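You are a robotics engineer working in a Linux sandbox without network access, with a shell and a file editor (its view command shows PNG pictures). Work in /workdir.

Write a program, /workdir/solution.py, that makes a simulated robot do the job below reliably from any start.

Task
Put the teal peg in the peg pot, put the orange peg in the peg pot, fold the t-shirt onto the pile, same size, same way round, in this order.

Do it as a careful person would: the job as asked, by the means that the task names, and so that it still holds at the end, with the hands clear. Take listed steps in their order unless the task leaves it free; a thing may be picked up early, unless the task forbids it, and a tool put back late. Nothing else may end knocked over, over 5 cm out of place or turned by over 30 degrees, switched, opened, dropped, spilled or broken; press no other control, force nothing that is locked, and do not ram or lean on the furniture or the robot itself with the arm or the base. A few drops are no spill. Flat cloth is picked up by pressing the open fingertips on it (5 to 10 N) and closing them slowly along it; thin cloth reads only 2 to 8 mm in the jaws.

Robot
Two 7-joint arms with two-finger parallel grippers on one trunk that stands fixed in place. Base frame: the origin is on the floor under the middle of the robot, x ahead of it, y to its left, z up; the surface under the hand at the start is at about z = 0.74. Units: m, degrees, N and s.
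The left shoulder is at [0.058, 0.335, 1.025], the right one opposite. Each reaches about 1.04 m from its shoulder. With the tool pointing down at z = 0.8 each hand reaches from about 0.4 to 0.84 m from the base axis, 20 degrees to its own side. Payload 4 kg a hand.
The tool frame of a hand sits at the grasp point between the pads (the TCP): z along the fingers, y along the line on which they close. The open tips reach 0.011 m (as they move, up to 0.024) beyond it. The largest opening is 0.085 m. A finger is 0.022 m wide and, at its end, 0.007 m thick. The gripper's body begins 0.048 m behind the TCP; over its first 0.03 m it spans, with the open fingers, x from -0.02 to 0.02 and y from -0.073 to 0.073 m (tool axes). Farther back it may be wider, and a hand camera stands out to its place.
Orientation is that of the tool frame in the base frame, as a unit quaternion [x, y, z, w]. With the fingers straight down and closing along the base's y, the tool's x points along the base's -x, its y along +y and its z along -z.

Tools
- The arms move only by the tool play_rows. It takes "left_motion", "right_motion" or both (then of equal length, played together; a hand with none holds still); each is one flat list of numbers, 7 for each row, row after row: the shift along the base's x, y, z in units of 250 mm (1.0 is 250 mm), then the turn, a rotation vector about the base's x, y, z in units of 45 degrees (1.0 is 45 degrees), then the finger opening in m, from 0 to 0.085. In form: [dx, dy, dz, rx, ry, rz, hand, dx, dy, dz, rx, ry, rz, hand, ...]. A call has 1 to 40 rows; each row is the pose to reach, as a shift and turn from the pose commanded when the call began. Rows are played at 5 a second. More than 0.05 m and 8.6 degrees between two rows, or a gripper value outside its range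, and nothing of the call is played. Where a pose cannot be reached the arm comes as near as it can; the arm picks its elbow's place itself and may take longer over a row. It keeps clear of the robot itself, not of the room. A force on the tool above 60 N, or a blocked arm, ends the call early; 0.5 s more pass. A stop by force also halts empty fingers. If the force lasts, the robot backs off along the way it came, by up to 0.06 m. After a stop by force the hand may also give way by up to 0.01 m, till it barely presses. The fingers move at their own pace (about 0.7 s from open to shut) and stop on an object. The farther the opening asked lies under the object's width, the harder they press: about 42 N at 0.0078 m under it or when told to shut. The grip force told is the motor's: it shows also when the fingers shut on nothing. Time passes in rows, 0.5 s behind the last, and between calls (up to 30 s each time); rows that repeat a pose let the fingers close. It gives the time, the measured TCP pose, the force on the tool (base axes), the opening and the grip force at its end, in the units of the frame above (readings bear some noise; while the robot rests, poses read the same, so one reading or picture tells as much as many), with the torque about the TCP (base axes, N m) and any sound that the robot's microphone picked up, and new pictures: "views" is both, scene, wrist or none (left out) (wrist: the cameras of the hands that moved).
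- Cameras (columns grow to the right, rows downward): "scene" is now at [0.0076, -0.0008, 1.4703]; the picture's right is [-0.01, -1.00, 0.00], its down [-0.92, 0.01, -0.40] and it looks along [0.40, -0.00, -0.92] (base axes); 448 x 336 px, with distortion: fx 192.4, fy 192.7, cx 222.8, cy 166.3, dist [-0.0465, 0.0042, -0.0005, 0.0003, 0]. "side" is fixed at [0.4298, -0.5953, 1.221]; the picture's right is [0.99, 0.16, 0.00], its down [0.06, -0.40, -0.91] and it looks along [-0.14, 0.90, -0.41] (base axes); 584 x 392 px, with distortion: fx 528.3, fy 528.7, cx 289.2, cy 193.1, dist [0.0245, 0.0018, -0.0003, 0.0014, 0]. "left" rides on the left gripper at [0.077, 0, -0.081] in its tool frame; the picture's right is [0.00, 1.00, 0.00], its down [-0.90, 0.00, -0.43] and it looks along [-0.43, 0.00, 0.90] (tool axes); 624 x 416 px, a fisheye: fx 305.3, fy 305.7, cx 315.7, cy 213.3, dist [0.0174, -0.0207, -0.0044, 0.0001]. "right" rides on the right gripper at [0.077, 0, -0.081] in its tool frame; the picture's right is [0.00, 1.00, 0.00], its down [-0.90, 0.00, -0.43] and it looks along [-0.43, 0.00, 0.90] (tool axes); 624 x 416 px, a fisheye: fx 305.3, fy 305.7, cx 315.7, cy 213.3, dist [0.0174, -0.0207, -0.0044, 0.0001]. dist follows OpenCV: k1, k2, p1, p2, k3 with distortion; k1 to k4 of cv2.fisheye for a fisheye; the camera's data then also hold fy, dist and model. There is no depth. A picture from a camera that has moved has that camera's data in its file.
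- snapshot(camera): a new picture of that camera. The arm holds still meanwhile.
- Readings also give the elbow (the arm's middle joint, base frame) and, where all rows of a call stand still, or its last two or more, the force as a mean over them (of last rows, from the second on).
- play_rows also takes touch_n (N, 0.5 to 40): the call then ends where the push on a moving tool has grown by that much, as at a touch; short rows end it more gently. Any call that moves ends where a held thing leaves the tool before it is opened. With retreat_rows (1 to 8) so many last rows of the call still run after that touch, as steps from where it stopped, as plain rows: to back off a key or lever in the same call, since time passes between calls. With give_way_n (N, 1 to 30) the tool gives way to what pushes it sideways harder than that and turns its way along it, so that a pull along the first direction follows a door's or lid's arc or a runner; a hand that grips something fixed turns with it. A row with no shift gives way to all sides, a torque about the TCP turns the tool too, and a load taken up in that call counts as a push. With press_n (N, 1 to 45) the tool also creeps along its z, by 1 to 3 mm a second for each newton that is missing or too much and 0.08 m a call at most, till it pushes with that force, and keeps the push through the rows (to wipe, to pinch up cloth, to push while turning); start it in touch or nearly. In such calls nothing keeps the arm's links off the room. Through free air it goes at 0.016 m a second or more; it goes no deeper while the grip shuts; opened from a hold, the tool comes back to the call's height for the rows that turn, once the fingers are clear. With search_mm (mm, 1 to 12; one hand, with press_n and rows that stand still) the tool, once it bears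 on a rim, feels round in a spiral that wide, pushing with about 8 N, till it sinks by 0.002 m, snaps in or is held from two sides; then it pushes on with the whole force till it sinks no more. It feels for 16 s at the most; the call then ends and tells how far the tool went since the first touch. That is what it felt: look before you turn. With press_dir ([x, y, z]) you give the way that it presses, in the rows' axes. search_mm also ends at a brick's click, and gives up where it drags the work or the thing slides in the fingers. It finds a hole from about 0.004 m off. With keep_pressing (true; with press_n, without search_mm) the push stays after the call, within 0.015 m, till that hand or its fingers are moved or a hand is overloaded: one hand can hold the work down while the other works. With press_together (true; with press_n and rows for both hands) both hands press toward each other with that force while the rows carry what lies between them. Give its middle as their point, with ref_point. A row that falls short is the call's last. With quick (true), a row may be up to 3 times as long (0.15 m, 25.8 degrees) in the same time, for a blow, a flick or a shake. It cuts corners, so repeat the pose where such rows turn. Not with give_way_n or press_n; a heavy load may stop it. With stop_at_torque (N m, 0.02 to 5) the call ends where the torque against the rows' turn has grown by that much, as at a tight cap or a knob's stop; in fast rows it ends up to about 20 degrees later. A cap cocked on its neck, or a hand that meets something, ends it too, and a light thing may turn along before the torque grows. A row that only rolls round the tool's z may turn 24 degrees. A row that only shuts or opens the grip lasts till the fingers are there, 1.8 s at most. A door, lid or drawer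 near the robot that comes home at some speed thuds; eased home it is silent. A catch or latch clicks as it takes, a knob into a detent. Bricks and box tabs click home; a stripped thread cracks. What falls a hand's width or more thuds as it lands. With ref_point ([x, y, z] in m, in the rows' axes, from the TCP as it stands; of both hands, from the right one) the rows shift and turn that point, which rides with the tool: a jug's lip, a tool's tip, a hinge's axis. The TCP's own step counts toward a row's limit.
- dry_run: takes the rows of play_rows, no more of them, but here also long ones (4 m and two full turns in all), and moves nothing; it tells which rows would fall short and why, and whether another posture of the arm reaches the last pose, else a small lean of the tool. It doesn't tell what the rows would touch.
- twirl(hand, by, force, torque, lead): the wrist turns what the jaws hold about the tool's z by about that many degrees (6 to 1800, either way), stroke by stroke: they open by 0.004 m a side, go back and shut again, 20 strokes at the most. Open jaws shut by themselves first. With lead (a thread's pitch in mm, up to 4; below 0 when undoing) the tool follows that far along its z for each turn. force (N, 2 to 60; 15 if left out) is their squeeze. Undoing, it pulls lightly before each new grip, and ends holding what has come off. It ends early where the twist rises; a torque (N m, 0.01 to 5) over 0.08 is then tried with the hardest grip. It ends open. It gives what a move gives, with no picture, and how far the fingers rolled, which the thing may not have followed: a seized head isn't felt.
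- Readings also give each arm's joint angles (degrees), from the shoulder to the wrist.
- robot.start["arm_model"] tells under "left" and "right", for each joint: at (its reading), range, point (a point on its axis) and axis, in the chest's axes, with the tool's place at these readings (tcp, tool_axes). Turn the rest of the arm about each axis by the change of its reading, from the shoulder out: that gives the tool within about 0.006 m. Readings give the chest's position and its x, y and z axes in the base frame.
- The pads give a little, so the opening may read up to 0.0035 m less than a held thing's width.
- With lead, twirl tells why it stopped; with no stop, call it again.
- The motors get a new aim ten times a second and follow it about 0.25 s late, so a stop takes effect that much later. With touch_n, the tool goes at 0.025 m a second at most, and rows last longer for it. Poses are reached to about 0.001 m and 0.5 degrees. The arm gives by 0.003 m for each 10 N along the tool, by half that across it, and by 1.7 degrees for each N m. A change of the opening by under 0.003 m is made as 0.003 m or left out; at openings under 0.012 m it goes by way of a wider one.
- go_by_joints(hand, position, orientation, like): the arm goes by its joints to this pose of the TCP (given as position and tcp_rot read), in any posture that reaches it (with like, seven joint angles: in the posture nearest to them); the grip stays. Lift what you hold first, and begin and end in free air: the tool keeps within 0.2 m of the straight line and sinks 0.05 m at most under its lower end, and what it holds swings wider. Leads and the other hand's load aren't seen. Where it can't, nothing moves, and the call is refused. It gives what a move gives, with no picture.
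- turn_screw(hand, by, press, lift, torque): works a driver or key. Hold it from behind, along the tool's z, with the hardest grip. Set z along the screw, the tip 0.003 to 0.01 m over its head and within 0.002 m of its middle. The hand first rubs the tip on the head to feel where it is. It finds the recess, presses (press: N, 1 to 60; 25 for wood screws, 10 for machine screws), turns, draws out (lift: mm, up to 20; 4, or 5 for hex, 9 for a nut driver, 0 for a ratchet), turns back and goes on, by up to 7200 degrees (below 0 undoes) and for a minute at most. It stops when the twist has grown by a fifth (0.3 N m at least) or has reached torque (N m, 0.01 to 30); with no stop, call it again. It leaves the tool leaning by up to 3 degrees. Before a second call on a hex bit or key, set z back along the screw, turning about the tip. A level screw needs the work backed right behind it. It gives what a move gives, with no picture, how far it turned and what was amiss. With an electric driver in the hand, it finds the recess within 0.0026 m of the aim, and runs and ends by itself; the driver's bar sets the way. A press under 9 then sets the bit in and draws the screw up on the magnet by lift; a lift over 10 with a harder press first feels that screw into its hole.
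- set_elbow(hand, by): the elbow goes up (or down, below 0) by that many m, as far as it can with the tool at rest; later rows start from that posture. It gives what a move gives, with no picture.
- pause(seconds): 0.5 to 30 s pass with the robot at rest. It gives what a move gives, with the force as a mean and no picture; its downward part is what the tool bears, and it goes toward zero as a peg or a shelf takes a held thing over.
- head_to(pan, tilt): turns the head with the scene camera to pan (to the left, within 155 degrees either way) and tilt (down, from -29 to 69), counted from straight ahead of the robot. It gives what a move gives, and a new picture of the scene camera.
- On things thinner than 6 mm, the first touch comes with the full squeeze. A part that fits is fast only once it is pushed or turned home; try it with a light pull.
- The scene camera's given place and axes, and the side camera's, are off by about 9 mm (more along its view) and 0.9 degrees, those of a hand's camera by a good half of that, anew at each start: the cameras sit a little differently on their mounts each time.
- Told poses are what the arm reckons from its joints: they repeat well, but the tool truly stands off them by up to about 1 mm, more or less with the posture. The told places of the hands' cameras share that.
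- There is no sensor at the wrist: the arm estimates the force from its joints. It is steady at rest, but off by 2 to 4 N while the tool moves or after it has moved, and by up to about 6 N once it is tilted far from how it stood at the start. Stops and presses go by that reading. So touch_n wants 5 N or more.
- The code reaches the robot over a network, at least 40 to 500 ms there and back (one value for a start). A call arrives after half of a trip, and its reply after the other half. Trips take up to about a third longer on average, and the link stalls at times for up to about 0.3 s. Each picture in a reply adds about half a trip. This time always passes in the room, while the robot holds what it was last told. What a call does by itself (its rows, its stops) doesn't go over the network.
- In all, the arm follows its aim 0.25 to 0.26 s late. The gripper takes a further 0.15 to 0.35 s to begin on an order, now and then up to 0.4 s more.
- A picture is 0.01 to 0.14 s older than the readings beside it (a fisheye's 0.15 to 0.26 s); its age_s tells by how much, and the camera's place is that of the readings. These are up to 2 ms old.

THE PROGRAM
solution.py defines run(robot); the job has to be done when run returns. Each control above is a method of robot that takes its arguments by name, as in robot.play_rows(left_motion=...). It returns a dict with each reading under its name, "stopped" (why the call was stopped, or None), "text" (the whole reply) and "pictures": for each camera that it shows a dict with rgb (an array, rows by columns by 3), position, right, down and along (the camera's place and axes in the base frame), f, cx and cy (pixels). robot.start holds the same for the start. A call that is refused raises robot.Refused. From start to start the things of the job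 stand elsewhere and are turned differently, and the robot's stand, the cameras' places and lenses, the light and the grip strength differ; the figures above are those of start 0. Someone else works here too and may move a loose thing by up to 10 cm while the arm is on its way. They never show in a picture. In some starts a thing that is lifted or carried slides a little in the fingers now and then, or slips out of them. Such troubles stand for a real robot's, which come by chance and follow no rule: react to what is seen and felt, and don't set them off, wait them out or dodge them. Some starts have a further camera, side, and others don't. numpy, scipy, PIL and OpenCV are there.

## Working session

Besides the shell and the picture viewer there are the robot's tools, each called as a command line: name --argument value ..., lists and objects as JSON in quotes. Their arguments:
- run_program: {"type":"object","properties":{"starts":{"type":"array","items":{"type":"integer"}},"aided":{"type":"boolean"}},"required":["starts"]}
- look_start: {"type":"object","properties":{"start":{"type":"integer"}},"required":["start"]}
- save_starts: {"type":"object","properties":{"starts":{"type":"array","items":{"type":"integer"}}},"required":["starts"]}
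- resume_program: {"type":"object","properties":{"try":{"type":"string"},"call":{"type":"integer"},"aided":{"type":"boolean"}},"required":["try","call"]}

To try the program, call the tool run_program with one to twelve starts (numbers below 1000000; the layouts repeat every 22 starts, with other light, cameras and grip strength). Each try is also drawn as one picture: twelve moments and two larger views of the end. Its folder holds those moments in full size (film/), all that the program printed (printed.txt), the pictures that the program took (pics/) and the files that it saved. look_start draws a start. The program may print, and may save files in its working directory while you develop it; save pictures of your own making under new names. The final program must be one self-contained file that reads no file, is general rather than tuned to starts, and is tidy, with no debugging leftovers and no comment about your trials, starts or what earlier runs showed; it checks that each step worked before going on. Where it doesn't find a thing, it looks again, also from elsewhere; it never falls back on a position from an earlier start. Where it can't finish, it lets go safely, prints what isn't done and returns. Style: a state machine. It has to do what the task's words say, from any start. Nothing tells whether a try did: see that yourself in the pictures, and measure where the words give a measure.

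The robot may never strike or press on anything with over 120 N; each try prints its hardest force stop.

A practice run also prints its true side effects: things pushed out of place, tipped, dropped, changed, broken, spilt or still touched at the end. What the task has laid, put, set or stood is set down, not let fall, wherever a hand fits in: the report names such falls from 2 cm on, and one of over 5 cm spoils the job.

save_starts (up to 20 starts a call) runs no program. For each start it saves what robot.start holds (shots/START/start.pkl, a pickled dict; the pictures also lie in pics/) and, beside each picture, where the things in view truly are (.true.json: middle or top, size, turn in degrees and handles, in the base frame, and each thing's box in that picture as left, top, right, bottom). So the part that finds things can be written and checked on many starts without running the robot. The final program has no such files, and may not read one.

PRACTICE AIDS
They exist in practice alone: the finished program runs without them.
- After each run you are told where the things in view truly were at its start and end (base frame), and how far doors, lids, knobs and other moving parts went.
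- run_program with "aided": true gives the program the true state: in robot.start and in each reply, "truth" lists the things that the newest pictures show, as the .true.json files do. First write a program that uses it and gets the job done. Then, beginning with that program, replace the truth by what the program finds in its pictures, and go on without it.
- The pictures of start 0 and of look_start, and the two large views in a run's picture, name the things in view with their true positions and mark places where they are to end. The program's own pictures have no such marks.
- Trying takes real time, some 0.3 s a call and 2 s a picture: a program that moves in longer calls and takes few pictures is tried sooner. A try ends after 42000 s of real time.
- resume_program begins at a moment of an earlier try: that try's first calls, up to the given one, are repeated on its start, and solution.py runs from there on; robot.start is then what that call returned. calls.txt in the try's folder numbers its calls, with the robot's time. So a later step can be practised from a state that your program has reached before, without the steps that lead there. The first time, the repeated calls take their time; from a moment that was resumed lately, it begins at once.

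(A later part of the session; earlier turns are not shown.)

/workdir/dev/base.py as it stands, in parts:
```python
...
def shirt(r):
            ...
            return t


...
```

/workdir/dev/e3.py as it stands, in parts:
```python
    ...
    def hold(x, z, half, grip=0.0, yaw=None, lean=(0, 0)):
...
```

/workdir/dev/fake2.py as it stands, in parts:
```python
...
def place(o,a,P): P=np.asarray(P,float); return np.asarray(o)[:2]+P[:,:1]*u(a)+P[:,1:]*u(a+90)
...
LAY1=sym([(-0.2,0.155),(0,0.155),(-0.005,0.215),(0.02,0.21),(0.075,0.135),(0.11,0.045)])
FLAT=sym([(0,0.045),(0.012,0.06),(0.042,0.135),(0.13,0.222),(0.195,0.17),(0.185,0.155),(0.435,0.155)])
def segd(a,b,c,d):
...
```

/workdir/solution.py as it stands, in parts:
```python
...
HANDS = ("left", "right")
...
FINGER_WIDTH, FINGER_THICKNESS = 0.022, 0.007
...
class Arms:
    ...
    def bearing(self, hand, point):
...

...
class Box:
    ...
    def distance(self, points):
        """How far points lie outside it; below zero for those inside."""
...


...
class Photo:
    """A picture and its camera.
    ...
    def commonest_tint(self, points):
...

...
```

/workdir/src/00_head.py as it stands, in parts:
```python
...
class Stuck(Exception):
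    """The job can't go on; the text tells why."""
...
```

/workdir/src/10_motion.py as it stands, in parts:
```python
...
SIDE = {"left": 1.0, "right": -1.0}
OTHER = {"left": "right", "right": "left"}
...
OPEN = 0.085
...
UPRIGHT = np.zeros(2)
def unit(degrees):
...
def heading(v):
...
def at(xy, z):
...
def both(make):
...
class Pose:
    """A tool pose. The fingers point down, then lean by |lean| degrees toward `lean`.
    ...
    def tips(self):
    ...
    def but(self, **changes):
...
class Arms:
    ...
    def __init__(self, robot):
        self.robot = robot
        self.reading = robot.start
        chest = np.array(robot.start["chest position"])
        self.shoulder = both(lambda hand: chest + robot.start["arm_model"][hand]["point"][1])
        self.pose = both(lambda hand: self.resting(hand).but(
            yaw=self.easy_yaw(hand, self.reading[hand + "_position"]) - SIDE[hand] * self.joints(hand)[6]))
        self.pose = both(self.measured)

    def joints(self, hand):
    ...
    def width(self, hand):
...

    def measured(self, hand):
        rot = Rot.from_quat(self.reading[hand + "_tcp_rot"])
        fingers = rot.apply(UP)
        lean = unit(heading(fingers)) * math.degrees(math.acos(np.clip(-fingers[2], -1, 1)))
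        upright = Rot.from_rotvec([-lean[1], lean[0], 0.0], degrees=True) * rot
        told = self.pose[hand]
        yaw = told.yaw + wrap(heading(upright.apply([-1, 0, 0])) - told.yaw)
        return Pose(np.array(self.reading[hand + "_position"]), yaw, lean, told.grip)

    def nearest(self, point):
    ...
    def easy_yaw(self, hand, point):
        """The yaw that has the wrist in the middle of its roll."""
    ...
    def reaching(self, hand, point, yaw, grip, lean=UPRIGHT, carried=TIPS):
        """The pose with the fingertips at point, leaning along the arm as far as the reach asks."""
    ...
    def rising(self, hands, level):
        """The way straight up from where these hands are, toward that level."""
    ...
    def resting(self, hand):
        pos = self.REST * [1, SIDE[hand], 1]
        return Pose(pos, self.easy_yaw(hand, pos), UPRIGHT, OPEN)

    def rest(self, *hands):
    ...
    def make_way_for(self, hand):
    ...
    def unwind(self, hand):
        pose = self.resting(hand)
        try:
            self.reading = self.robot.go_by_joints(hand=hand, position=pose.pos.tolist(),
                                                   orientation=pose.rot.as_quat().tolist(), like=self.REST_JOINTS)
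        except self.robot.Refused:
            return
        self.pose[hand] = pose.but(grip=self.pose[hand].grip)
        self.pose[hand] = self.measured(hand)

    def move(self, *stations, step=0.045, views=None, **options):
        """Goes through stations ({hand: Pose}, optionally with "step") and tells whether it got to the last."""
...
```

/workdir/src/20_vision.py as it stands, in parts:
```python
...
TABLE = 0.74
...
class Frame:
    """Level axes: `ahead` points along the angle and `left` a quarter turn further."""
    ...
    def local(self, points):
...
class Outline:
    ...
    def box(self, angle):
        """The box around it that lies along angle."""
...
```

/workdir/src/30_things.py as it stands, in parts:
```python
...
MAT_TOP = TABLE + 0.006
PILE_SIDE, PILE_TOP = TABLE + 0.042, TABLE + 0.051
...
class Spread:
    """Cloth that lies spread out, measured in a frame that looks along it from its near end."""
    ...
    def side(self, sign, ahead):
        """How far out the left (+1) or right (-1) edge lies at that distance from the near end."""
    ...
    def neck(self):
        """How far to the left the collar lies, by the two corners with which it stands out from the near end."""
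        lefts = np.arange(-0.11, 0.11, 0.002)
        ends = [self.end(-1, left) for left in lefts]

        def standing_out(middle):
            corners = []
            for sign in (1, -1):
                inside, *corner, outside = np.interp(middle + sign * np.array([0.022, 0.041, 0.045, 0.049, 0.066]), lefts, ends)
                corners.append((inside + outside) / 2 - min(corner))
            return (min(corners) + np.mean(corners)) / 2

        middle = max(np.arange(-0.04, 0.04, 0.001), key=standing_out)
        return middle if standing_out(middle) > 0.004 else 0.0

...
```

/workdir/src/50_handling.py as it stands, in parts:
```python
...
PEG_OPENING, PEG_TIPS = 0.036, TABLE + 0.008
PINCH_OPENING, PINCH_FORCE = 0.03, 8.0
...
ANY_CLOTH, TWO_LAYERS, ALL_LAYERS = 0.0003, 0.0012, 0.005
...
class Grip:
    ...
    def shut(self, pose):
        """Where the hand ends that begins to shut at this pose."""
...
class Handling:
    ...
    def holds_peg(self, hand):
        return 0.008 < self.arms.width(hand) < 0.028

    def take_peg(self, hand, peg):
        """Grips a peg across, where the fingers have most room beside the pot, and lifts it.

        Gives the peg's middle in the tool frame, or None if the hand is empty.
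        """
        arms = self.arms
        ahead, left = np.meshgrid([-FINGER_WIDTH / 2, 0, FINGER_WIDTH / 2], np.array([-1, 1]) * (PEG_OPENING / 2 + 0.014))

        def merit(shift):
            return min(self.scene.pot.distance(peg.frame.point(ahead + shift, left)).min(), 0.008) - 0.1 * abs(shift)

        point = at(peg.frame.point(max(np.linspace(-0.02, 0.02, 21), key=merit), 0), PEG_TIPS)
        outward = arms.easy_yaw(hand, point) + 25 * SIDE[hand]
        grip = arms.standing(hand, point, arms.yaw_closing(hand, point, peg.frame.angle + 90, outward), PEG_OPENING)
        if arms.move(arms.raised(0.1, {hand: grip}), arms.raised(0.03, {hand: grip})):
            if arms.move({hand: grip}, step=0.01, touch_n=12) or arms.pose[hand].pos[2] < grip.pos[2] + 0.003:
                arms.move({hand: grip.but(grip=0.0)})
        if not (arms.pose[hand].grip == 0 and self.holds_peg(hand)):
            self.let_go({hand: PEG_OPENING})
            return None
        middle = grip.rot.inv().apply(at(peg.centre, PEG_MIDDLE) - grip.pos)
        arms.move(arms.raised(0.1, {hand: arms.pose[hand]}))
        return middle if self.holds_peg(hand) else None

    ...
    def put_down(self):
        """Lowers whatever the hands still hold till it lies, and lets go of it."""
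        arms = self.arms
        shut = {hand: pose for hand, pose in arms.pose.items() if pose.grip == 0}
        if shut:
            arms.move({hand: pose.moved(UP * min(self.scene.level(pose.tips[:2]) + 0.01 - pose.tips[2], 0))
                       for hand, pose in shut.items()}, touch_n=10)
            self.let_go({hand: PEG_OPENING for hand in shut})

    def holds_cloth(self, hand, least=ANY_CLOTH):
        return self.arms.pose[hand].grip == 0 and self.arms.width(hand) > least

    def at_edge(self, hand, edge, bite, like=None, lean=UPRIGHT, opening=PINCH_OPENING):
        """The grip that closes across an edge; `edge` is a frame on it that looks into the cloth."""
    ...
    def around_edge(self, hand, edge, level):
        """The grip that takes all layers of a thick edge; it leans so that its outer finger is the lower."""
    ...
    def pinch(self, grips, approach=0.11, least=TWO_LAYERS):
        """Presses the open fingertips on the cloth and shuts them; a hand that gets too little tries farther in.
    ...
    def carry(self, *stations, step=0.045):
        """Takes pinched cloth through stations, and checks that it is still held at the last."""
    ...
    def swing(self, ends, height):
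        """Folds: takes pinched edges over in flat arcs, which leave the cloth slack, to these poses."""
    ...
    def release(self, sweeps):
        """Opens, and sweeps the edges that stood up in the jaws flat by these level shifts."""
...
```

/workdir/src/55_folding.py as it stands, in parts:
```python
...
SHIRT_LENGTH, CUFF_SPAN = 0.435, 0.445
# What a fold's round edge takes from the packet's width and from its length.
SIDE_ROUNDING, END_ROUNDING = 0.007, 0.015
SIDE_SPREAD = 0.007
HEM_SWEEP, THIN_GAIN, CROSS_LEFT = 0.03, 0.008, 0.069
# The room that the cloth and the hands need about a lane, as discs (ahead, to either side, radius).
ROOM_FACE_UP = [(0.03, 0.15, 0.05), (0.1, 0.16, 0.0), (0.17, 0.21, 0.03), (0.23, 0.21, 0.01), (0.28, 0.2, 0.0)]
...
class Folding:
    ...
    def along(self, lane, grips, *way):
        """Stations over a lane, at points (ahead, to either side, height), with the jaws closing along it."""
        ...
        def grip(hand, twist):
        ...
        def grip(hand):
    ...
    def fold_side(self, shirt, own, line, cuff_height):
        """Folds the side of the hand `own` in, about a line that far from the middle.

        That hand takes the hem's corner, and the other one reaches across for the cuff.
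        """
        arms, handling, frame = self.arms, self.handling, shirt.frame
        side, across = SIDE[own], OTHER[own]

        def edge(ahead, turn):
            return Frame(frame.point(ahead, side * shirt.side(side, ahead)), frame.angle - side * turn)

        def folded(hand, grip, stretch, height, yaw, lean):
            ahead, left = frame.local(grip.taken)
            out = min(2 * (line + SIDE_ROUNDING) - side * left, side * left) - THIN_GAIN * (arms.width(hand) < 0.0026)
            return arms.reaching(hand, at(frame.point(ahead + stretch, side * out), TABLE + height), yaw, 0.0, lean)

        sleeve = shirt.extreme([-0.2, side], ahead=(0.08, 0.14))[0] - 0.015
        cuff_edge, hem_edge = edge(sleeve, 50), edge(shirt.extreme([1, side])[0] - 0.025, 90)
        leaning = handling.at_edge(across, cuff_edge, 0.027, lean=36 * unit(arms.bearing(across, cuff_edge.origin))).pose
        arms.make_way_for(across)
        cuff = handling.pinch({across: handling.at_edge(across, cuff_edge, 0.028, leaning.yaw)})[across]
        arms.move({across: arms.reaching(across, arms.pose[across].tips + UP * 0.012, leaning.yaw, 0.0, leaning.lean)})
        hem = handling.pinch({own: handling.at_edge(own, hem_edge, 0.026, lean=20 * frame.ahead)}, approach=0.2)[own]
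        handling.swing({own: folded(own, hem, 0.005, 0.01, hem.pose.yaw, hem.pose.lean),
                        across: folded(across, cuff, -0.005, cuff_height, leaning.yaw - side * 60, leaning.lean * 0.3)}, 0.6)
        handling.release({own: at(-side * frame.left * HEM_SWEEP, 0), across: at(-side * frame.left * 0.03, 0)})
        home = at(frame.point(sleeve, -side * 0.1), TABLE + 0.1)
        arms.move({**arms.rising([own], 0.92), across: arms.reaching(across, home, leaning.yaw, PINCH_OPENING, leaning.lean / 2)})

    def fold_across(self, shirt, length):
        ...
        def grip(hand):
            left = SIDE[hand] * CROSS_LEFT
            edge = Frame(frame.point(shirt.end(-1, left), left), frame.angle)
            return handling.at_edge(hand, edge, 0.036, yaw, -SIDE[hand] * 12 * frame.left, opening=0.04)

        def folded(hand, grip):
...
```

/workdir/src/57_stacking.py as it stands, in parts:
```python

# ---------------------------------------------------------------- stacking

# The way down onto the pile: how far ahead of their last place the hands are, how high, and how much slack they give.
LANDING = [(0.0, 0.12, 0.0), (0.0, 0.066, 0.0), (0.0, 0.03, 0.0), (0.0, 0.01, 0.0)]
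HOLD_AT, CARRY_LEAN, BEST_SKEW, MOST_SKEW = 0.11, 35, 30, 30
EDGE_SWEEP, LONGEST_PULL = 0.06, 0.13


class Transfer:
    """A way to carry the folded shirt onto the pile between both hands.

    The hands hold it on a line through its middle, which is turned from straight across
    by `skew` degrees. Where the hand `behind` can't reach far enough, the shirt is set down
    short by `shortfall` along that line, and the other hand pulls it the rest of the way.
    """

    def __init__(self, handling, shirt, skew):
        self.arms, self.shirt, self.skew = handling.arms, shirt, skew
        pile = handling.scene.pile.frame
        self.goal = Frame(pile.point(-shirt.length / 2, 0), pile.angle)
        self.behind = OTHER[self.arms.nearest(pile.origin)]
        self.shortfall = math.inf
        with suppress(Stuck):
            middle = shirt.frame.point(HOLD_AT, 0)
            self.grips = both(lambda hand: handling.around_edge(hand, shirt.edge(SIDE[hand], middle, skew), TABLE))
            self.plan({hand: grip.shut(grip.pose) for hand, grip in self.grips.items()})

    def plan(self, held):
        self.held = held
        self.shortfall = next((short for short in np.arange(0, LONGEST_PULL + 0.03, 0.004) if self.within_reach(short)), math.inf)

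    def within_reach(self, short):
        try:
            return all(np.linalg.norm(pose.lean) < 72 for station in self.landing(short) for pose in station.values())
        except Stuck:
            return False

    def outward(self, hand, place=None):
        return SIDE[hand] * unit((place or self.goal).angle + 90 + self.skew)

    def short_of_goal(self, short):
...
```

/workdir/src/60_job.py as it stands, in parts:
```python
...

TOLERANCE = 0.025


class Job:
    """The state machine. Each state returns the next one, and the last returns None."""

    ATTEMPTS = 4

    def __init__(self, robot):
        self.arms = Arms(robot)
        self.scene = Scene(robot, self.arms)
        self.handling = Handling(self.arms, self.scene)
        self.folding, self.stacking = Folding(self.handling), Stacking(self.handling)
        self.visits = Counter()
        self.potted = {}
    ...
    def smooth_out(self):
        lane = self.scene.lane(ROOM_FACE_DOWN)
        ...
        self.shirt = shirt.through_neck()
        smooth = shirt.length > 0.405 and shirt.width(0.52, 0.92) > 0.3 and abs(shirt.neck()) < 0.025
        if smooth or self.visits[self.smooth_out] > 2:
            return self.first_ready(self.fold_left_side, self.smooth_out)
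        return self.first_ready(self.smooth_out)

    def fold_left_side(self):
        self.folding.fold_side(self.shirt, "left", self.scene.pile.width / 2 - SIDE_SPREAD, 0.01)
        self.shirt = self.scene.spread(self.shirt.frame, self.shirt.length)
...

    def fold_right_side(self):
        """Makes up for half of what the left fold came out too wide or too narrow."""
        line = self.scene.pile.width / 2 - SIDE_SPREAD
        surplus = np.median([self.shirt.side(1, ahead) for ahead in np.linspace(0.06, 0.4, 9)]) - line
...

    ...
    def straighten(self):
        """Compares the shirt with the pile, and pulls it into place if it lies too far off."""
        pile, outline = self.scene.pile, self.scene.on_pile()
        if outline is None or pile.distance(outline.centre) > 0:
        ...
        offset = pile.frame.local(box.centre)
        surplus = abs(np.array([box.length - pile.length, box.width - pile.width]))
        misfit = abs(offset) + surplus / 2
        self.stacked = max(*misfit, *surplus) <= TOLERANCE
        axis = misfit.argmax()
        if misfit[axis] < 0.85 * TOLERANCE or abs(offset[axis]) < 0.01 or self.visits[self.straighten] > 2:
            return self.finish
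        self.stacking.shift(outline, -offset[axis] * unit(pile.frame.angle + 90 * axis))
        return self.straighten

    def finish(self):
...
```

View /workdir/tmp/a.png

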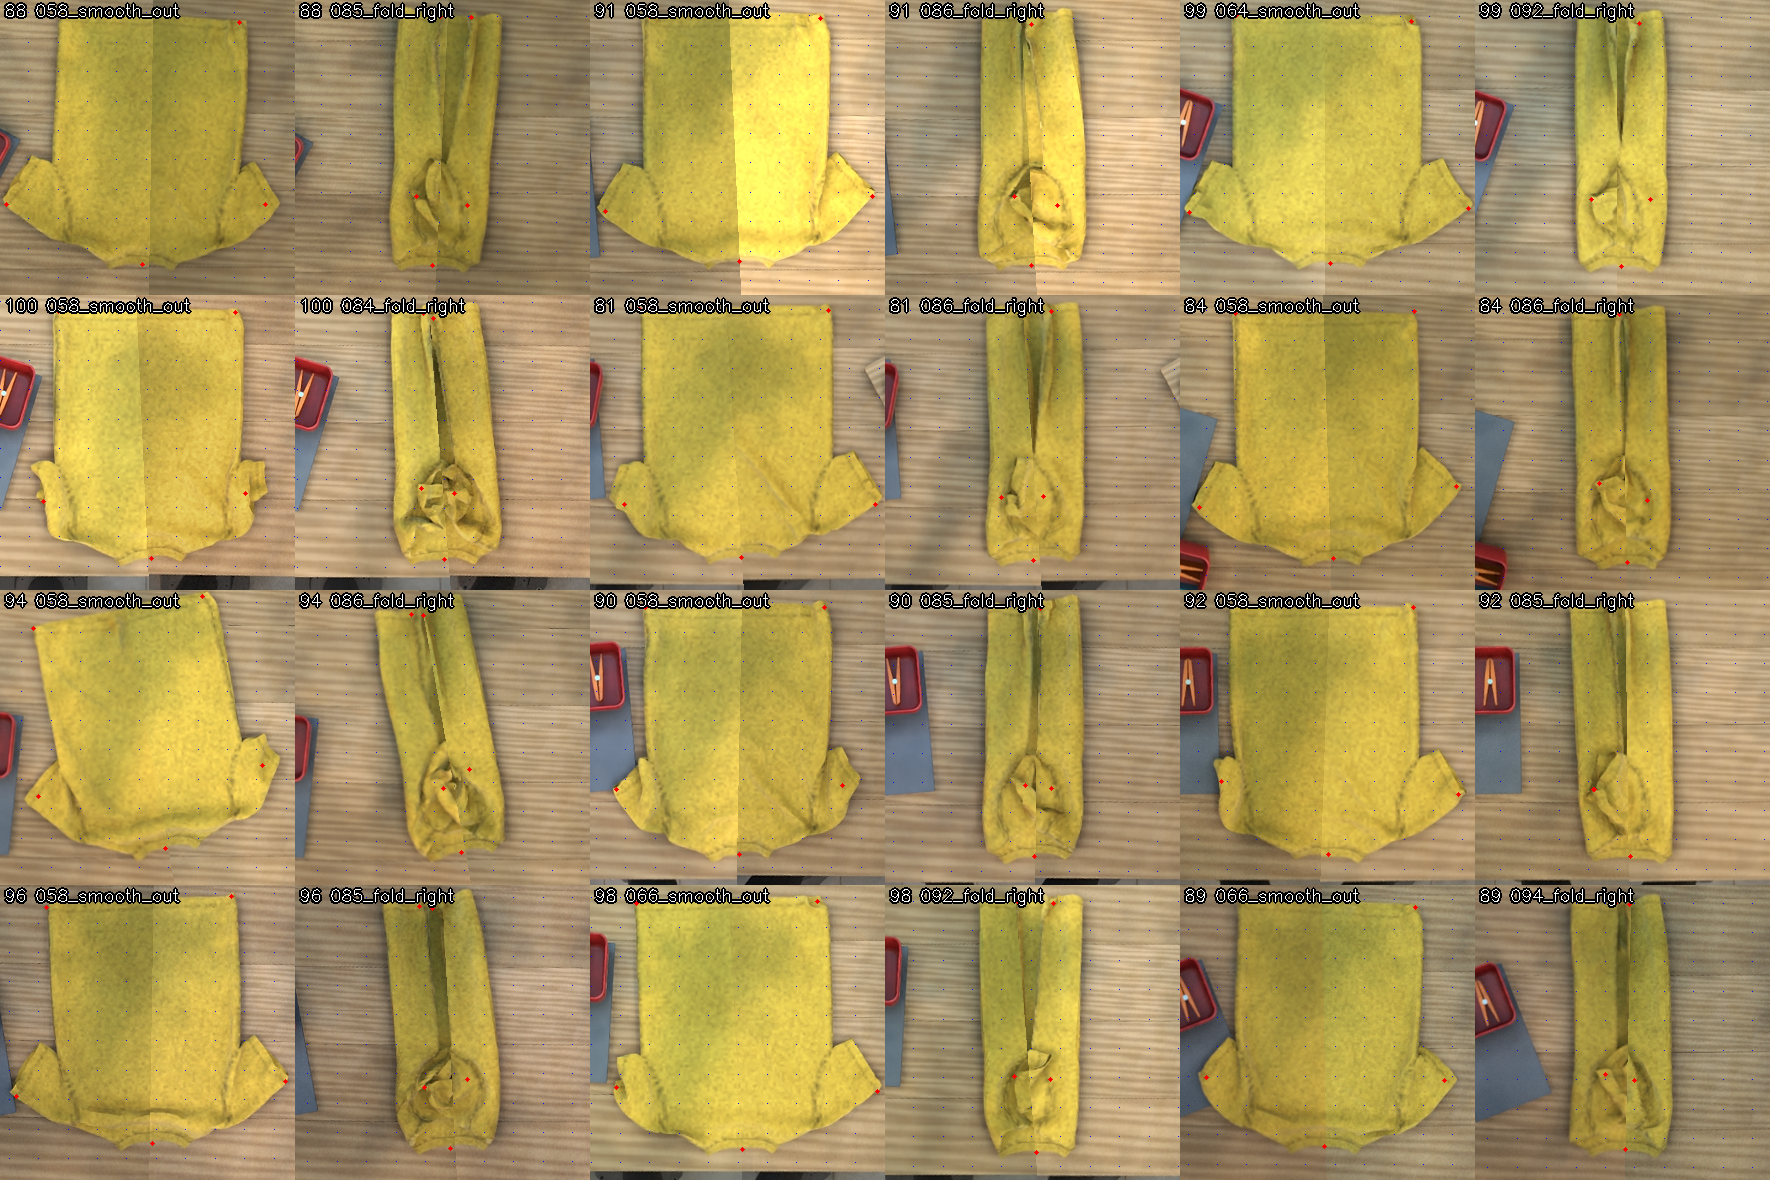

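```bash
cd /workdir; python - <<'E'
def edit(f,*pairs):
    s=open(f).read()
    for a,b in pairs:
        assert s.count(a)==1,(f,a,s.count(a))
        s=s.replace(a,b)
    open(f,'w').write(s)
edit('src/10_motion.py',
('''        pos = self.REST * [1, SIDE[hand], 1]
        return Pose(pos, self.easy_yaw(hand, pos), UPRIGHT, OPEN)
''','''        pos = self.REST * [1, SIDE[hand], 1]
        return Pose(pos, self.easy_yaw(hand, pos), UPRIGHT, 0.0 if self.is_shut(hand) else OPEN)
'''),
('''        self.pose = both(lambda hand: self.resting(hand).but(
            yaw=self.easy_yaw(hand, self.reading[hand + "_position"]) - SIDE[hand] * self.joints(hand)[6]))
        self.pose = both(self.measured)
''','''        self.pose = both(self.guessed)
        self.pose = both(self.measured)
'''),
('''    def measured(self, hand):
''','''    def is_shut(self, hand):
        return self.pose[hand].grip == 0

    def guessed(self, hand):
        """A first pose, whose yaw tells by the wrist's joint which way round the wrist is wound."""
        pos = np.array(self.reading[hand + "_position"])
        return Pose(pos, self.easy_yaw(hand, pos) - SIDE[hand] * self.joints(hand)[6], UPRIGHT, OPEN)

    def measured(self, hand):
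'''),
('''        self.pose[hand] = pose.but(grip=self.pose[hand].grip)
''','''        self.pose[hand] = pose.but(grip=self.pose[hand].grip)
'''))
edit('src/50_handling.py',
('''        if not (arms.pose[hand].grip == 0 and self.holds_peg(hand)):
''','''        if not self.holds_peg(hand):
'''),
('''        return 0.008 < self.arms.width(hand) < 0.028
''','''        return self.arms.is_shut(hand) and 0.008 < self.arms.width(hand) < 0.028
'''),
('''        shut = {hand: pose for hand, pose in arms.pose.items() if pose.grip == 0}
''','''        shut = {hand: pose for hand, pose in arms.pose.items() if arms.is_shut(hand)}
'''),
('''        return self.arms.pose[hand].grip == 0 and self.arms.width(hand) > least
''','''        return self.arms.is_shut(hand) and self.arms.width(hand) > least
'''))
edit('src/55_folding.py',
('''# What a fold's round edge takes from the packet's width and from its length.
SIDE_ROUNDING, END_ROUNDING = 0.007, 0.015
SIDE_SPREAD = 0.007
HEM_SWEEP, THIN_GAIN, CROSS_LEFT = 0.03, 0.008, 0.069
''','''# How much cloth the round edge of a fold takes up.
HEM_ROUNDING, CUFF_ROUNDING, END_ROUNDING = 0.007, 0.010, 0.015
# How far the sides of the folded shirt fan out once it is folded across.
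FANNING = 0.007
# Jaws that read less than THIN hold only the very edge, and have that much farther to go.
THIN, THIN_ALLOWANCE = 0.0026, 0.008
'''),
('''        def folded(hand, grip, stretch, height, yaw, lean):
            ahead, left = frame.local(grip.taken)
            out = min(2 * (line + SIDE_ROUNDING) - side * left, side * left) - THIN_GAIN * (arms.width(hand) < 0.0026)
            return arms.reaching(hand, at(frame.point(ahead + stretch, side * out), TABLE + height), yaw, 0.0, lean)
''','''        def mirrored(hand, grip, rounding, stretch):
            ahead, left = frame.local(grip.taken)
            out = min(2 * (line + rounding) - side * left, side * left) - THIN_ALLOWANCE * (arms.width(hand) < THIN)
            return frame.point(ahead + stretch, side * out)
'''),
('''        handling.swing({own: folded(own, hem, 0.005, 0.01, hem.pose.yaw, hem.pose.lean),
                        across: folded(across, cuff, -0.005, cuff_height, leaning.yaw - side * 60, leaning.lean * 0.3)}, 0.6)
        handling.release({own: at(-side * frame.left * HEM_SWEEP, 0), across: at(-side * frame.left * 0.03, 0)})
        home = at(frame.point(sleeve, -side * 0.1), TABLE + 0.1)
        arms.move({**arms.rising([own], 0.92), across: arms.reaching(across, home, leaning.yaw, PINCH_OPENING, leaning.lean / 2)})
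''','''        hem_end = at(mirrored(own, hem, HEM_ROUNDING, 0.005), TABLE + 0.01)
        cuff_end = at(mirrored(across, cuff, CUFF_ROUNDING, -0.005), TABLE + cuff_height)
        handling.swing({own: arms.reaching(own, hem_end, hem.pose.yaw, 0.0, hem.pose.lean),
                        across: arms.reaching(across, cuff_end, leaning.yaw - side * 60, 0.0, leaning.lean * 0.3)}, 0.6)
        handling.release({own: at(-side * frame.left * 0.04, 0), across: at(-side * frame.left * 0.03, 0)})
        home = at(frame.point(sleeve, -side * 0.1), TABLE + 0.1)
        arms.move({across: arms.reaching(across, home, leaning.yaw, PINCH_OPENING, leaning.lean / 2),
                   **arms.rising([own], 0.92)})
'''),
('SIDE[hand] * CROSS_LEFT','SIDE[hand] * 0.069'))
open('src/57_stacking.py','w').write('''

# ---------------------------------------------------------------- stacking

CARRY_HEIGHT, LANDING_HEIGHTS = 0.12, (0.066, 0.03, 0.01)
CARRY_LEAN, MOST_LEAN = 35, 72
# Held on a slanting line, the shirt's ends droop less and land flatter.
BEST_SKEW, MOST_SKEW = 20, 30
EDGE_SWEEP, LONGEST_PULL = 0.06, 0.13


class Transfer:
    """A way to carry the folded shirt onto the pile between both hands.

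    The hands hold it on a line through its middle, which is turned from straight across
    by `skew` degrees. Where the hand `behind` can't reach far enough, the shirt is set down
    short by `shortfall` along that line, and the other hand pulls it the rest of the way.
    """

    def __init__(self, handling, shirt, skew):
        self.arms, self.shirt, self.skew = handling.arms, shirt, skew
        pile = handling.scene.pile.frame
        self.goal = Frame(pile.point(-shirt.length / 2, 0), pile.angle)
        self.behind = OTHER[self.arms.nearest(pile.origin)]
        self.grips = self.held = None
        self.shortfall = math.inf
        with suppress(Stuck):
            middle = shirt.frame.point(handling.scene.pile.length / 2, 0)
            self.grips = both(lambda hand: handling.around_edge(hand, shirt.edge(SIDE[hand], middle, skew), TABLE))
            self.plan({hand: grip.shut(grip.pose) for hand, grip in self.grips.items()})

    def plan(self, held):
        """Finds the least shortfall for hands that hold the shirt at these poses."""
        self.held = held
        self.shortfall = next(filter(self.within_reach, np.arange(0, LONGEST_PULL + 0.03, 0.004)), math.inf)

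    def within_reach(self, shortfall):
        with suppress(Stuck):
            leans = [np.linalg.norm(pose.lean) for station in self.landing(shortfall) for pose in station.values()]
            return max(leans) < MOST_LEAN
        return False

    def outward(self, hand, place=None):
        """The way from the shirt's middle to a hand."""
        return SIDE[hand] * unit((place or self.goal).angle + 90 + self.skew)

    def short_of_goal(self, shortfall):
        return Frame(self.goal.origin + shortfall * self.outward(self.behind), self.goal.angle)

    def holding(self, place, height):
        """The poses that have the shirt in that frame, so high over the pile's top."""
        def pose(hand):
            frame, held = self.shirt.frame, self.held[hand]
            point = at(place.point(*frame.local(held.tips[:2])), PILE_TOP + height)
            lean = -self.outward(hand, place) * CARRY_LEAN
            return self.arms.reaching(hand, point, held.yaw + place.angle - frame.angle, 0.0, lean)

        return both(pose)

    def flight(self):
        start, end = self.shirt.frame, self.short_of_goal(self.shortfall)
        places = map(Frame, np.linspace(start.origin, end.origin, 5), np.linspace(start.angle, end.angle, 5))
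        return [self.holding(place, CARRY_HEIGHT) for place in places]

    def landing(self, shortfall):
        return [self.holding(self.short_of_goal(shortfall), height) for height in LANDING_HEIGHTS]


class Stacking:
    """The moves that bring the folded shirt onto the pile."""

    def __init__(self, handling):
        self.handling, self.arms = handling, handling.arms

    def carry_over(self, shirt, most_skew):
        """Takes the shirt by both its sides and carries it, level, onto the pile."""
        handling = self.handling
        transfers = [Transfer(handling, shirt, skew) for skew in range(most_skew, -most_skew - 1, -10)]
        transfer = min(transfers, key=lambda way: way.shortfall + 0.0005 * abs(abs(way.skew) - BEST_SKEW))
        if transfer.shortfall > LONGEST_PULL:
            raise Stuck("the hands can't both reach the pile")
        handling.pinch(transfer.grips, least=ALL_LAYERS)
        transfer.plan(dict(self.arms.pose))
        handling.carry(*transfer.flight(), step=0.035)
        handling.carry(*transfer.landing(transfer.shortfall), step=0.02)
        sweeps = both(lambda hand: at(transfer.outward(hand) * EDGE_SWEEP, 0))
        if transfer.shortfall > 0.006:
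            handling.release({transfer.behind: sweeps[transfer.behind]})
            self.pull(OTHER[transfer.behind], -transfer.shortfall * transfer.outward(transfer.behind))
        else:
            handling.release(sweeps)

    def shift(self, outline, shift):
        """Moves the shirt that lies on the pile, by the edge that looks the way it has to go."""
        edge = Spread(outline, Frame(outline.centre, heading(shift) - 90)).edge(1, outline.centre)
        hand = self.arms.nearest(edge.origin)
        self.arms.make_way_for(hand)
        self.handling.pinch({hand: self.handling.around_edge(hand, edge, PILE_TOP + 0.003)}, least=ALL_LAYERS)
        self.pull(hand, shift)

    def pull(self, hand, shift):
        """Draws the shirt over the pile by the held edge, which is lifted to make up for the cloth's give."""
        held, way = self.arms.pose[hand], unit(heading(shift))
        lift = 0.025 + 0.5 * min(np.linalg.norm(shift), 0.05)

        def station(share, height):
            point = at(held.tips[:2] + shift * share, PILE_TOP + height)
            return {hand: self.arms.reaching(hand, point, held.yaw, 0.0, -way * CARRY_LEAN)}

        self.handling.carry(station(0.2, lift), station(0.8, lift), station(1.0, 0.01), step=0.02)
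        self.handling.release({hand: at(way * EDGE_SWEEP, 0)})
''')
edit('src/60_job.py',
('TOLERANCE = 0.025\n','TOLERANCE, MOST_OVERHANG = 0.025, 0.015\n'),
('ATTEMPTS = 4','ATTEMPTS = 6'),
('''        smooth = shirt.length > 0.405 and shirt.width(0.52, 0.92) > 0.3 and abs(shirt.neck()) < 0.025
        if smooth or self.visits[self.smooth_out] > 2:
''','''        smooth = shirt.length > 0.405 and shirt.width(0.52, 0.92) > 0.3 and abs(shirt.neck()) < 0.025
        sleeves_out = shirt.span > CUFF_SPAN - 0.01
        if smooth and sleeves_out or self.visits[self.smooth_out] > (2 if smooth else 3):
'''),
('self.scene.pile.width / 2 - SIDE_SPREAD, 0.01)','self.scene.pile.width / 2 - FANNING, 0.01)'),
('line = self.scene.pile.width / 2 - SIDE_SPREAD','line = self.scene.pile.width / 2 - FANNING'),
('''        """Compares the shirt with the pile, and pulls it into place if it lies too far off."""
''','''        """Compares the shirt with the pile, and pulls it into place if it lies off; the collar's end gives no hold."""
'''),
('''        surplus = abs(np.array([box.length - pile.length, box.width - pile.width]))
        misfit = abs(offset) + surplus / 2
        self.stacked = max(*misfit, *surplus) <= TOLERANCE
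        axis = misfit.argmax()
        if misfit[axis] < 0.85 * TOLERANCE or abs(offset[axis]) < 0.01 or self.visits[self.straighten] > 2:
            return self.finish
        self.stacking.shift(outline, -offset[axis] * unit(pile.frame.angle + 90 * axis))
        return self.straighten
''','''        surplus = np.array([box.length - pile.length, box.width - pile.width])
        overhang, misfit = abs(offset) + surplus / 2, abs(offset) + abs(surplus) / 2
        self.stacked = max(*misfit, *abs(surplus)) <= TOLERANCE
        astray = ((overhang > 0.8 * MOST_OVERHANG) | (misfit > 0.8 * TOLERANCE)) & [offset[0] > 0.012, abs(offset[1]) > 0.01]
        if not astray.any() or self.visits[self.straighten] > 3:
            return self.finish
        axis = (misfit * astray).argmax()
        self.stacking.shift(outline, -offset[axis] * unit(pile.frame.angle + 90 * axis))
        return self.straighten
'''))
E
cat src/*.py > tmp/final.py; awk 'length>120{print FILENAME": "FNR": "$0}' src/*.py; python -m pyflakes tmp/final.py 2>&1 | head; head -30 runs/016_start90/calls.txt | cut -c1-160; ls runs/016_start90/pics | tr '\n' ' '; cat runs/016_start90/pics/$(ls runs/016_start90/pics | grep json | tail -2 | head -1) | head -c 900
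```

```text
src/30_things.py: 147:                 inside, *corner, outside = np.interp(middle + sign * np.array([0.022, 0.041, 0.045, 0.049, 0.066]), lefts, ends)
src/40_scene.py: 16:         self.wood = {camera: Photo(robot.start["pictures"][camera]).commonest_tint(table) for camera in ("scene", *HANDS)}
src/40_scene.py: 41:         if not self.arms.move(self.arms.rising(poses, 0.92), poses, poses, views="wrist") and not self.arms.reading["pictures"]:
src/40_scene.py: 154:         return next((top for box, top in ((self.pile, PILE_TOP), (self.mat, MAT_TOP)) if box and box.distance(point) < 0), TABLE)
src/40_scene.py: 158:         room = np.array([(ahead, share * left, radius) for ahead, left, radius in room for share in np.linspace(-1, 1, 6)])
src/50_handling.py: 54:         ahead, left = np.meshgrid([-FINGER_WIDTH / 2, 0, FINGER_WIDTH / 2], np.array([-1, 1]) * (PEG_OPENING / 2 + 0.014))
src/55_folding.py: 87:         handling.carry(*self.along(lane, grips, (end + 0.215, half, 0.22), (end + 0.025, half, 0.03), (end, half, 0.008)))
src/55_folding.py: 108:         leaning = handling.at_edge(across, cuff_edge, 0.027, lean=36 * unit(arms.bearing(across, cuff_edge.origin))).pose
src/60_job.py: 149:         astray = ((overhang > 0.8 * MOST_OVERHANG) | (misfit > 0.8 * TOLERANCE)) & [offset[0] > 0.012, abs(offset[1]) > 0.01]
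python3.13: No module named pyflakes
1 8.2 s go_by_joints
2 16.2 s go_by_joints
3 17.2 s play_rows
4 18.6 s head_to
5 20.6 s play_rows
6 22.5 s play_rows
7 25.7 s play_rows
8 28.4 s play_rows
9 30.6 s play_rows
10 32.6 s play_rows
11 33.8 s play_rows
12 35.3 s play_rows
13 37.7 s play_rows
14 40.7 s play_rows
15 42.1 s play_rows
16 43.5 s play_rows
17 45.1 s play_rows
18 47.4 s play_rows
19 49.3 s play_rows
20 51.2 s play_rows
21 52.6 s play_rows
22 54.0 s play_rows
23 56.6 s play_rows
24 59.9 s play_rows
25 61.2 s play_rows
26 62.4 s play_rows
27 64.1 s play_rows
28 65.9 s play_rows
29 69.8 s play_rows
30 72.8 s play_rows
000_left.json 000_left.png 000_right.json 000_right.png 000_scene.json 000_scene.png 000_side.json 000_side.png 006_scene.json 006_scene.png 007_right.json 007_right.png 009_left.json 009_left.png 011_left.json 011_left.png 023_left.json 023_left.png 024_left.json 024_left.png 036_left.json 036_left.png 037_left.json 037_left.png 040_right.json 040_right.png 047_side.json 047_side.png 050_side.json 050_side.png 053_left.json 053_left.png 053_right.json 053_right.png 061_side.json 061_side.png 063_side.json 063_side.png 065_left.json 065_left.png 065_right.json 065_right.png 073_side.json 073_side.png 075_side.json 075_side.png 077_left.json 077_left.png 077_right.json 077_right.png 090_side.json 090_side.png 094_left.json 094_left.png 094_right.json 094_right.png 107_side.json 107_side.png 110_left.json 110_left.png 110_right.json 110_right.png 117_side.json 117_side.png 119_left.json 119_left.png 119_right.json 119_right.png 123_right.json 123_right.png 129_side.json 129_side.png 131_side.json 131_side.png 134_right.json 134_right.png 137_left.json 137_left.png {"position": [0.5583, -0.5946, 1.1641], "right": [-0.4634, -0.8862, -0.0055], "down": [-0.803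, 0.4173, 0.4257], "along": [-0.3749, 0.2017, -0.9048], "f": 305.3, "cx": 315.7, "cy": 213.3, "fy": 305.7, "dist": [0.0174, -0.0207, -0.0044, 0.0001], "model": "fisheye", "age_s": 0.234}
```

```bash
cd /workdir; cat > dev/ed.py <<'E'
def edit(f,*pairs):
    f='/workdir/'+f; s=open(f).read()
    for a,b in pairs:
        assert s.count(a)==1,(f,a,s.count(a))
        s=s.replace(a,b)
    open(f,'w').write(s)
E
python - <<'E'
import sys; sys.path.insert(0,'dev')
from ed import edit
edit('src/30_things.py',
('''        ends = [self.end(-1, left) for left in lefts]
''','''        ends = [self.end(-1, left) for left in lefts]
        probes = np.array([0.022, 0.041, 0.045, 0.049, 0.066])
'''),
('sign * np.array([0.022, 0.041, 0.045, 0.049, 0.066])','sign * probes'))
edit('src/40_scene.py',
('''        self.wood = {camera: Photo(robot.start["pictures"][camera]).commonest_tint(table) for camera in ("scene", *HANDS)}
''','''        self.wood = {camera: Photo(robot.start["pictures"][camera]).commonest_tint(table)
                     for camera in ("scene", *HANDS)}
'''),
('''        if not self.arms.move(self.arms.rising(poses, 0.92), poses, poses, views="wrist") and not self.arms.reading["pictures"]:
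            self.arms.move({hand: self.arms.pose[hand] for hand in poses}, views="wrist")
''','''        arms = self.arms
        if not arms.move(arms.rising(poses, 0.92), poses, poses, views="wrist") and not arms.reading["pictures"]:
            arms.move({hand: arms.pose[hand] for hand in poses}, views="wrist")
'''),
('''        return next((top for box, top in ((self.pile, PILE_TOP), (self.mat, MAT_TOP)) if box and box.distance(point) < 0), TABLE)
''','''        for box, top in ((self.pile, PILE_TOP), (self.mat, MAT_TOP)):
            if box and box.distance(point) < 0:
                return top
        return TABLE
'''),
('''        room = np.array([(ahead, share * left, radius) for ahead, left, radius in room for share in np.linspace(-1, 1, 6)])
''','''        room = np.array([(ahead, share * left, radius)
                         for ahead, left, radius in room for share in np.linspace(-1, 1, 6)])
'''))
edit('src/50_handling.py',
('''        ahead, left = np.meshgrid([-FINGER_WIDTH / 2, 0, FINGER_WIDTH / 2], np.array([-1, 1]) * (PEG_OPENING / 2 + 0.014))
''','''        finger = PEG_OPENING / 2 + 2 * FINGER_THICKNESS
        ahead, left = np.meshgrid([-FINGER_WIDTH / 2, 0, FINGER_WIDTH / 2], [-finger, finger])
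'''))
edit('src/55_folding.py',
('''        handling.carry(*self.along(lane, grips, (end + 0.215, half, 0.22), (end + 0.025, half, 0.03), (end, half, 0.008)))
''','''        handling.carry(*self.along(lane, grips, (end + 0.215, half, 0.22), (end + 0.025, half, 0.03),
                                   (end, half, 0.008)))
'''),
('''        leaning = handling.at_edge(across, cuff_edge, 0.027, lean=36 * unit(arms.bearing(across, cuff_edge.origin))).pose
''','''        along_arm = unit(arms.bearing(across, cuff_edge.origin))
        leaning = handling.at_edge(across, cuff_edge, 0.027, lean=36 * along_arm).pose
'''))
edit('src/57_stacking.py',('np.arange(0, LONGEST_PULL + 0.03, 0.004)), math.inf)','np.arange(0, LONGEST_PULL + 0.03, 0.004)), self.shortfall)'))
edit('src/60_job.py',
("lies off; the collar's end gives no hold.","lies off."),
('''        astray = ((overhang > 0.8 * MOST_OVERHANG) | (misfit > 0.8 * TOLERANCE)) & [offset[0] > 0.012, abs(offset[1]) > 0.01]
''','''        astray = (overhang > 0.8 * MOST_OVERHANG) | (misfit > 0.8 * TOLERANCE)
        # The open end, at the collar, gives no hold: the shirt can be pulled only back or to a side.
        astray &= [offset[0] > 0.012, abs(offset[1]) > 0.01]
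'''))
E
awk 'length>120{print FILENAME": "FNR": "$0}' src/*.py; sed -i 's/(0.13,0.222)/(0.13,0.226)/' dev/fake2.py; python dev/fake2.py "range(22)" | cut -c1-260; cat src/*.py > solution.py; mkdir -p old/src_017; cp src/* old/src_017/; wc solution.py
```

```text
0 stage 7 t 257 awake 82 calls 97 pics 24  | short 0.0 skew 20
1 stage 7 t 255 awake 82 calls 96 pics 24  | short 0.0 skew 20
2 stage 7 t 258 awake 82 calls 97 pics 24  | short 0.0 skew 20
3 stage 7 t 265 awake 81 calls 98 pics 24  | short 0.0 skew 20
4 stage 7 t 259 awake 82 calls 96 pics 24  | short 0.0 skew 20
5 stage 7 t 254 awake 81 calls 95 pics 24 put_teal_peg:pot=0.00461(c14 [0.55 0.27 0.77] [ 0.35 -0.52  1.06]) | short 0.0 skew 20
6 stage 7 t 260 awake 82 calls 98 pics 24 put_orange_peg:lim=5.1(c20 [  39   32  -12  139   45   25 -170] [-33   6   0  98   0  76   1]) | short 0.0 skew 20
7 stage 7 t 258 awake 82 calls 97 pics 24  | short 0.0 skew 20
8 stage 7 t 259 awake 82 calls 97 pics 24  | short 0.0 skew 20
9 stage 7 t 265 awake 81 calls 97 pics 24  | short 0.0 skew 20
10 stage 7 t 261 awake 82 calls 96 pics 24  | short 0.0 skew 20
11 stage 8 t 271 awake 87 calls 100 pics 24  | short 0.04 skew 30
12 stage 8 t 274 awake 89 calls 98 pics 24  | short 0.072 skew 30
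13 stage 7 t 257 awake 82 calls 95 pics 24  | short 0.0 skew 20
14 stage 0 t 61 awake 0 calls 29 pics 9  | Giving up: the right hand can't reach [0.82 0.35 0.74]
Not done: the t-shirt isn't folded neatly on the pile
15 stage 8 t 272 awake 88 calls 100 pics 24  | short 0.02 skew 20
16 stage 7 t 257 awake 81 calls 95 pics 24  | short 0.0 skew 20
17 stage 7 t 265 awake 81 calls 96 pics 24  | short 0.0 skew 20
18 stage 7 t 263 awake 82 calls 97 pics 24  | short 0.0 skew 20
19 stage 7 t 259 awake 82 calls 97 pics 24  | short 0.0 skew 20
20 stage 7 t 262 awake 82 calls 96 pics 24  | short 0.0 skew 30
21 stage 7 t 272 awake 82 calls 97 pics 24  | short 0.0 skew 20
 1474  7904 71597 solution.py
```

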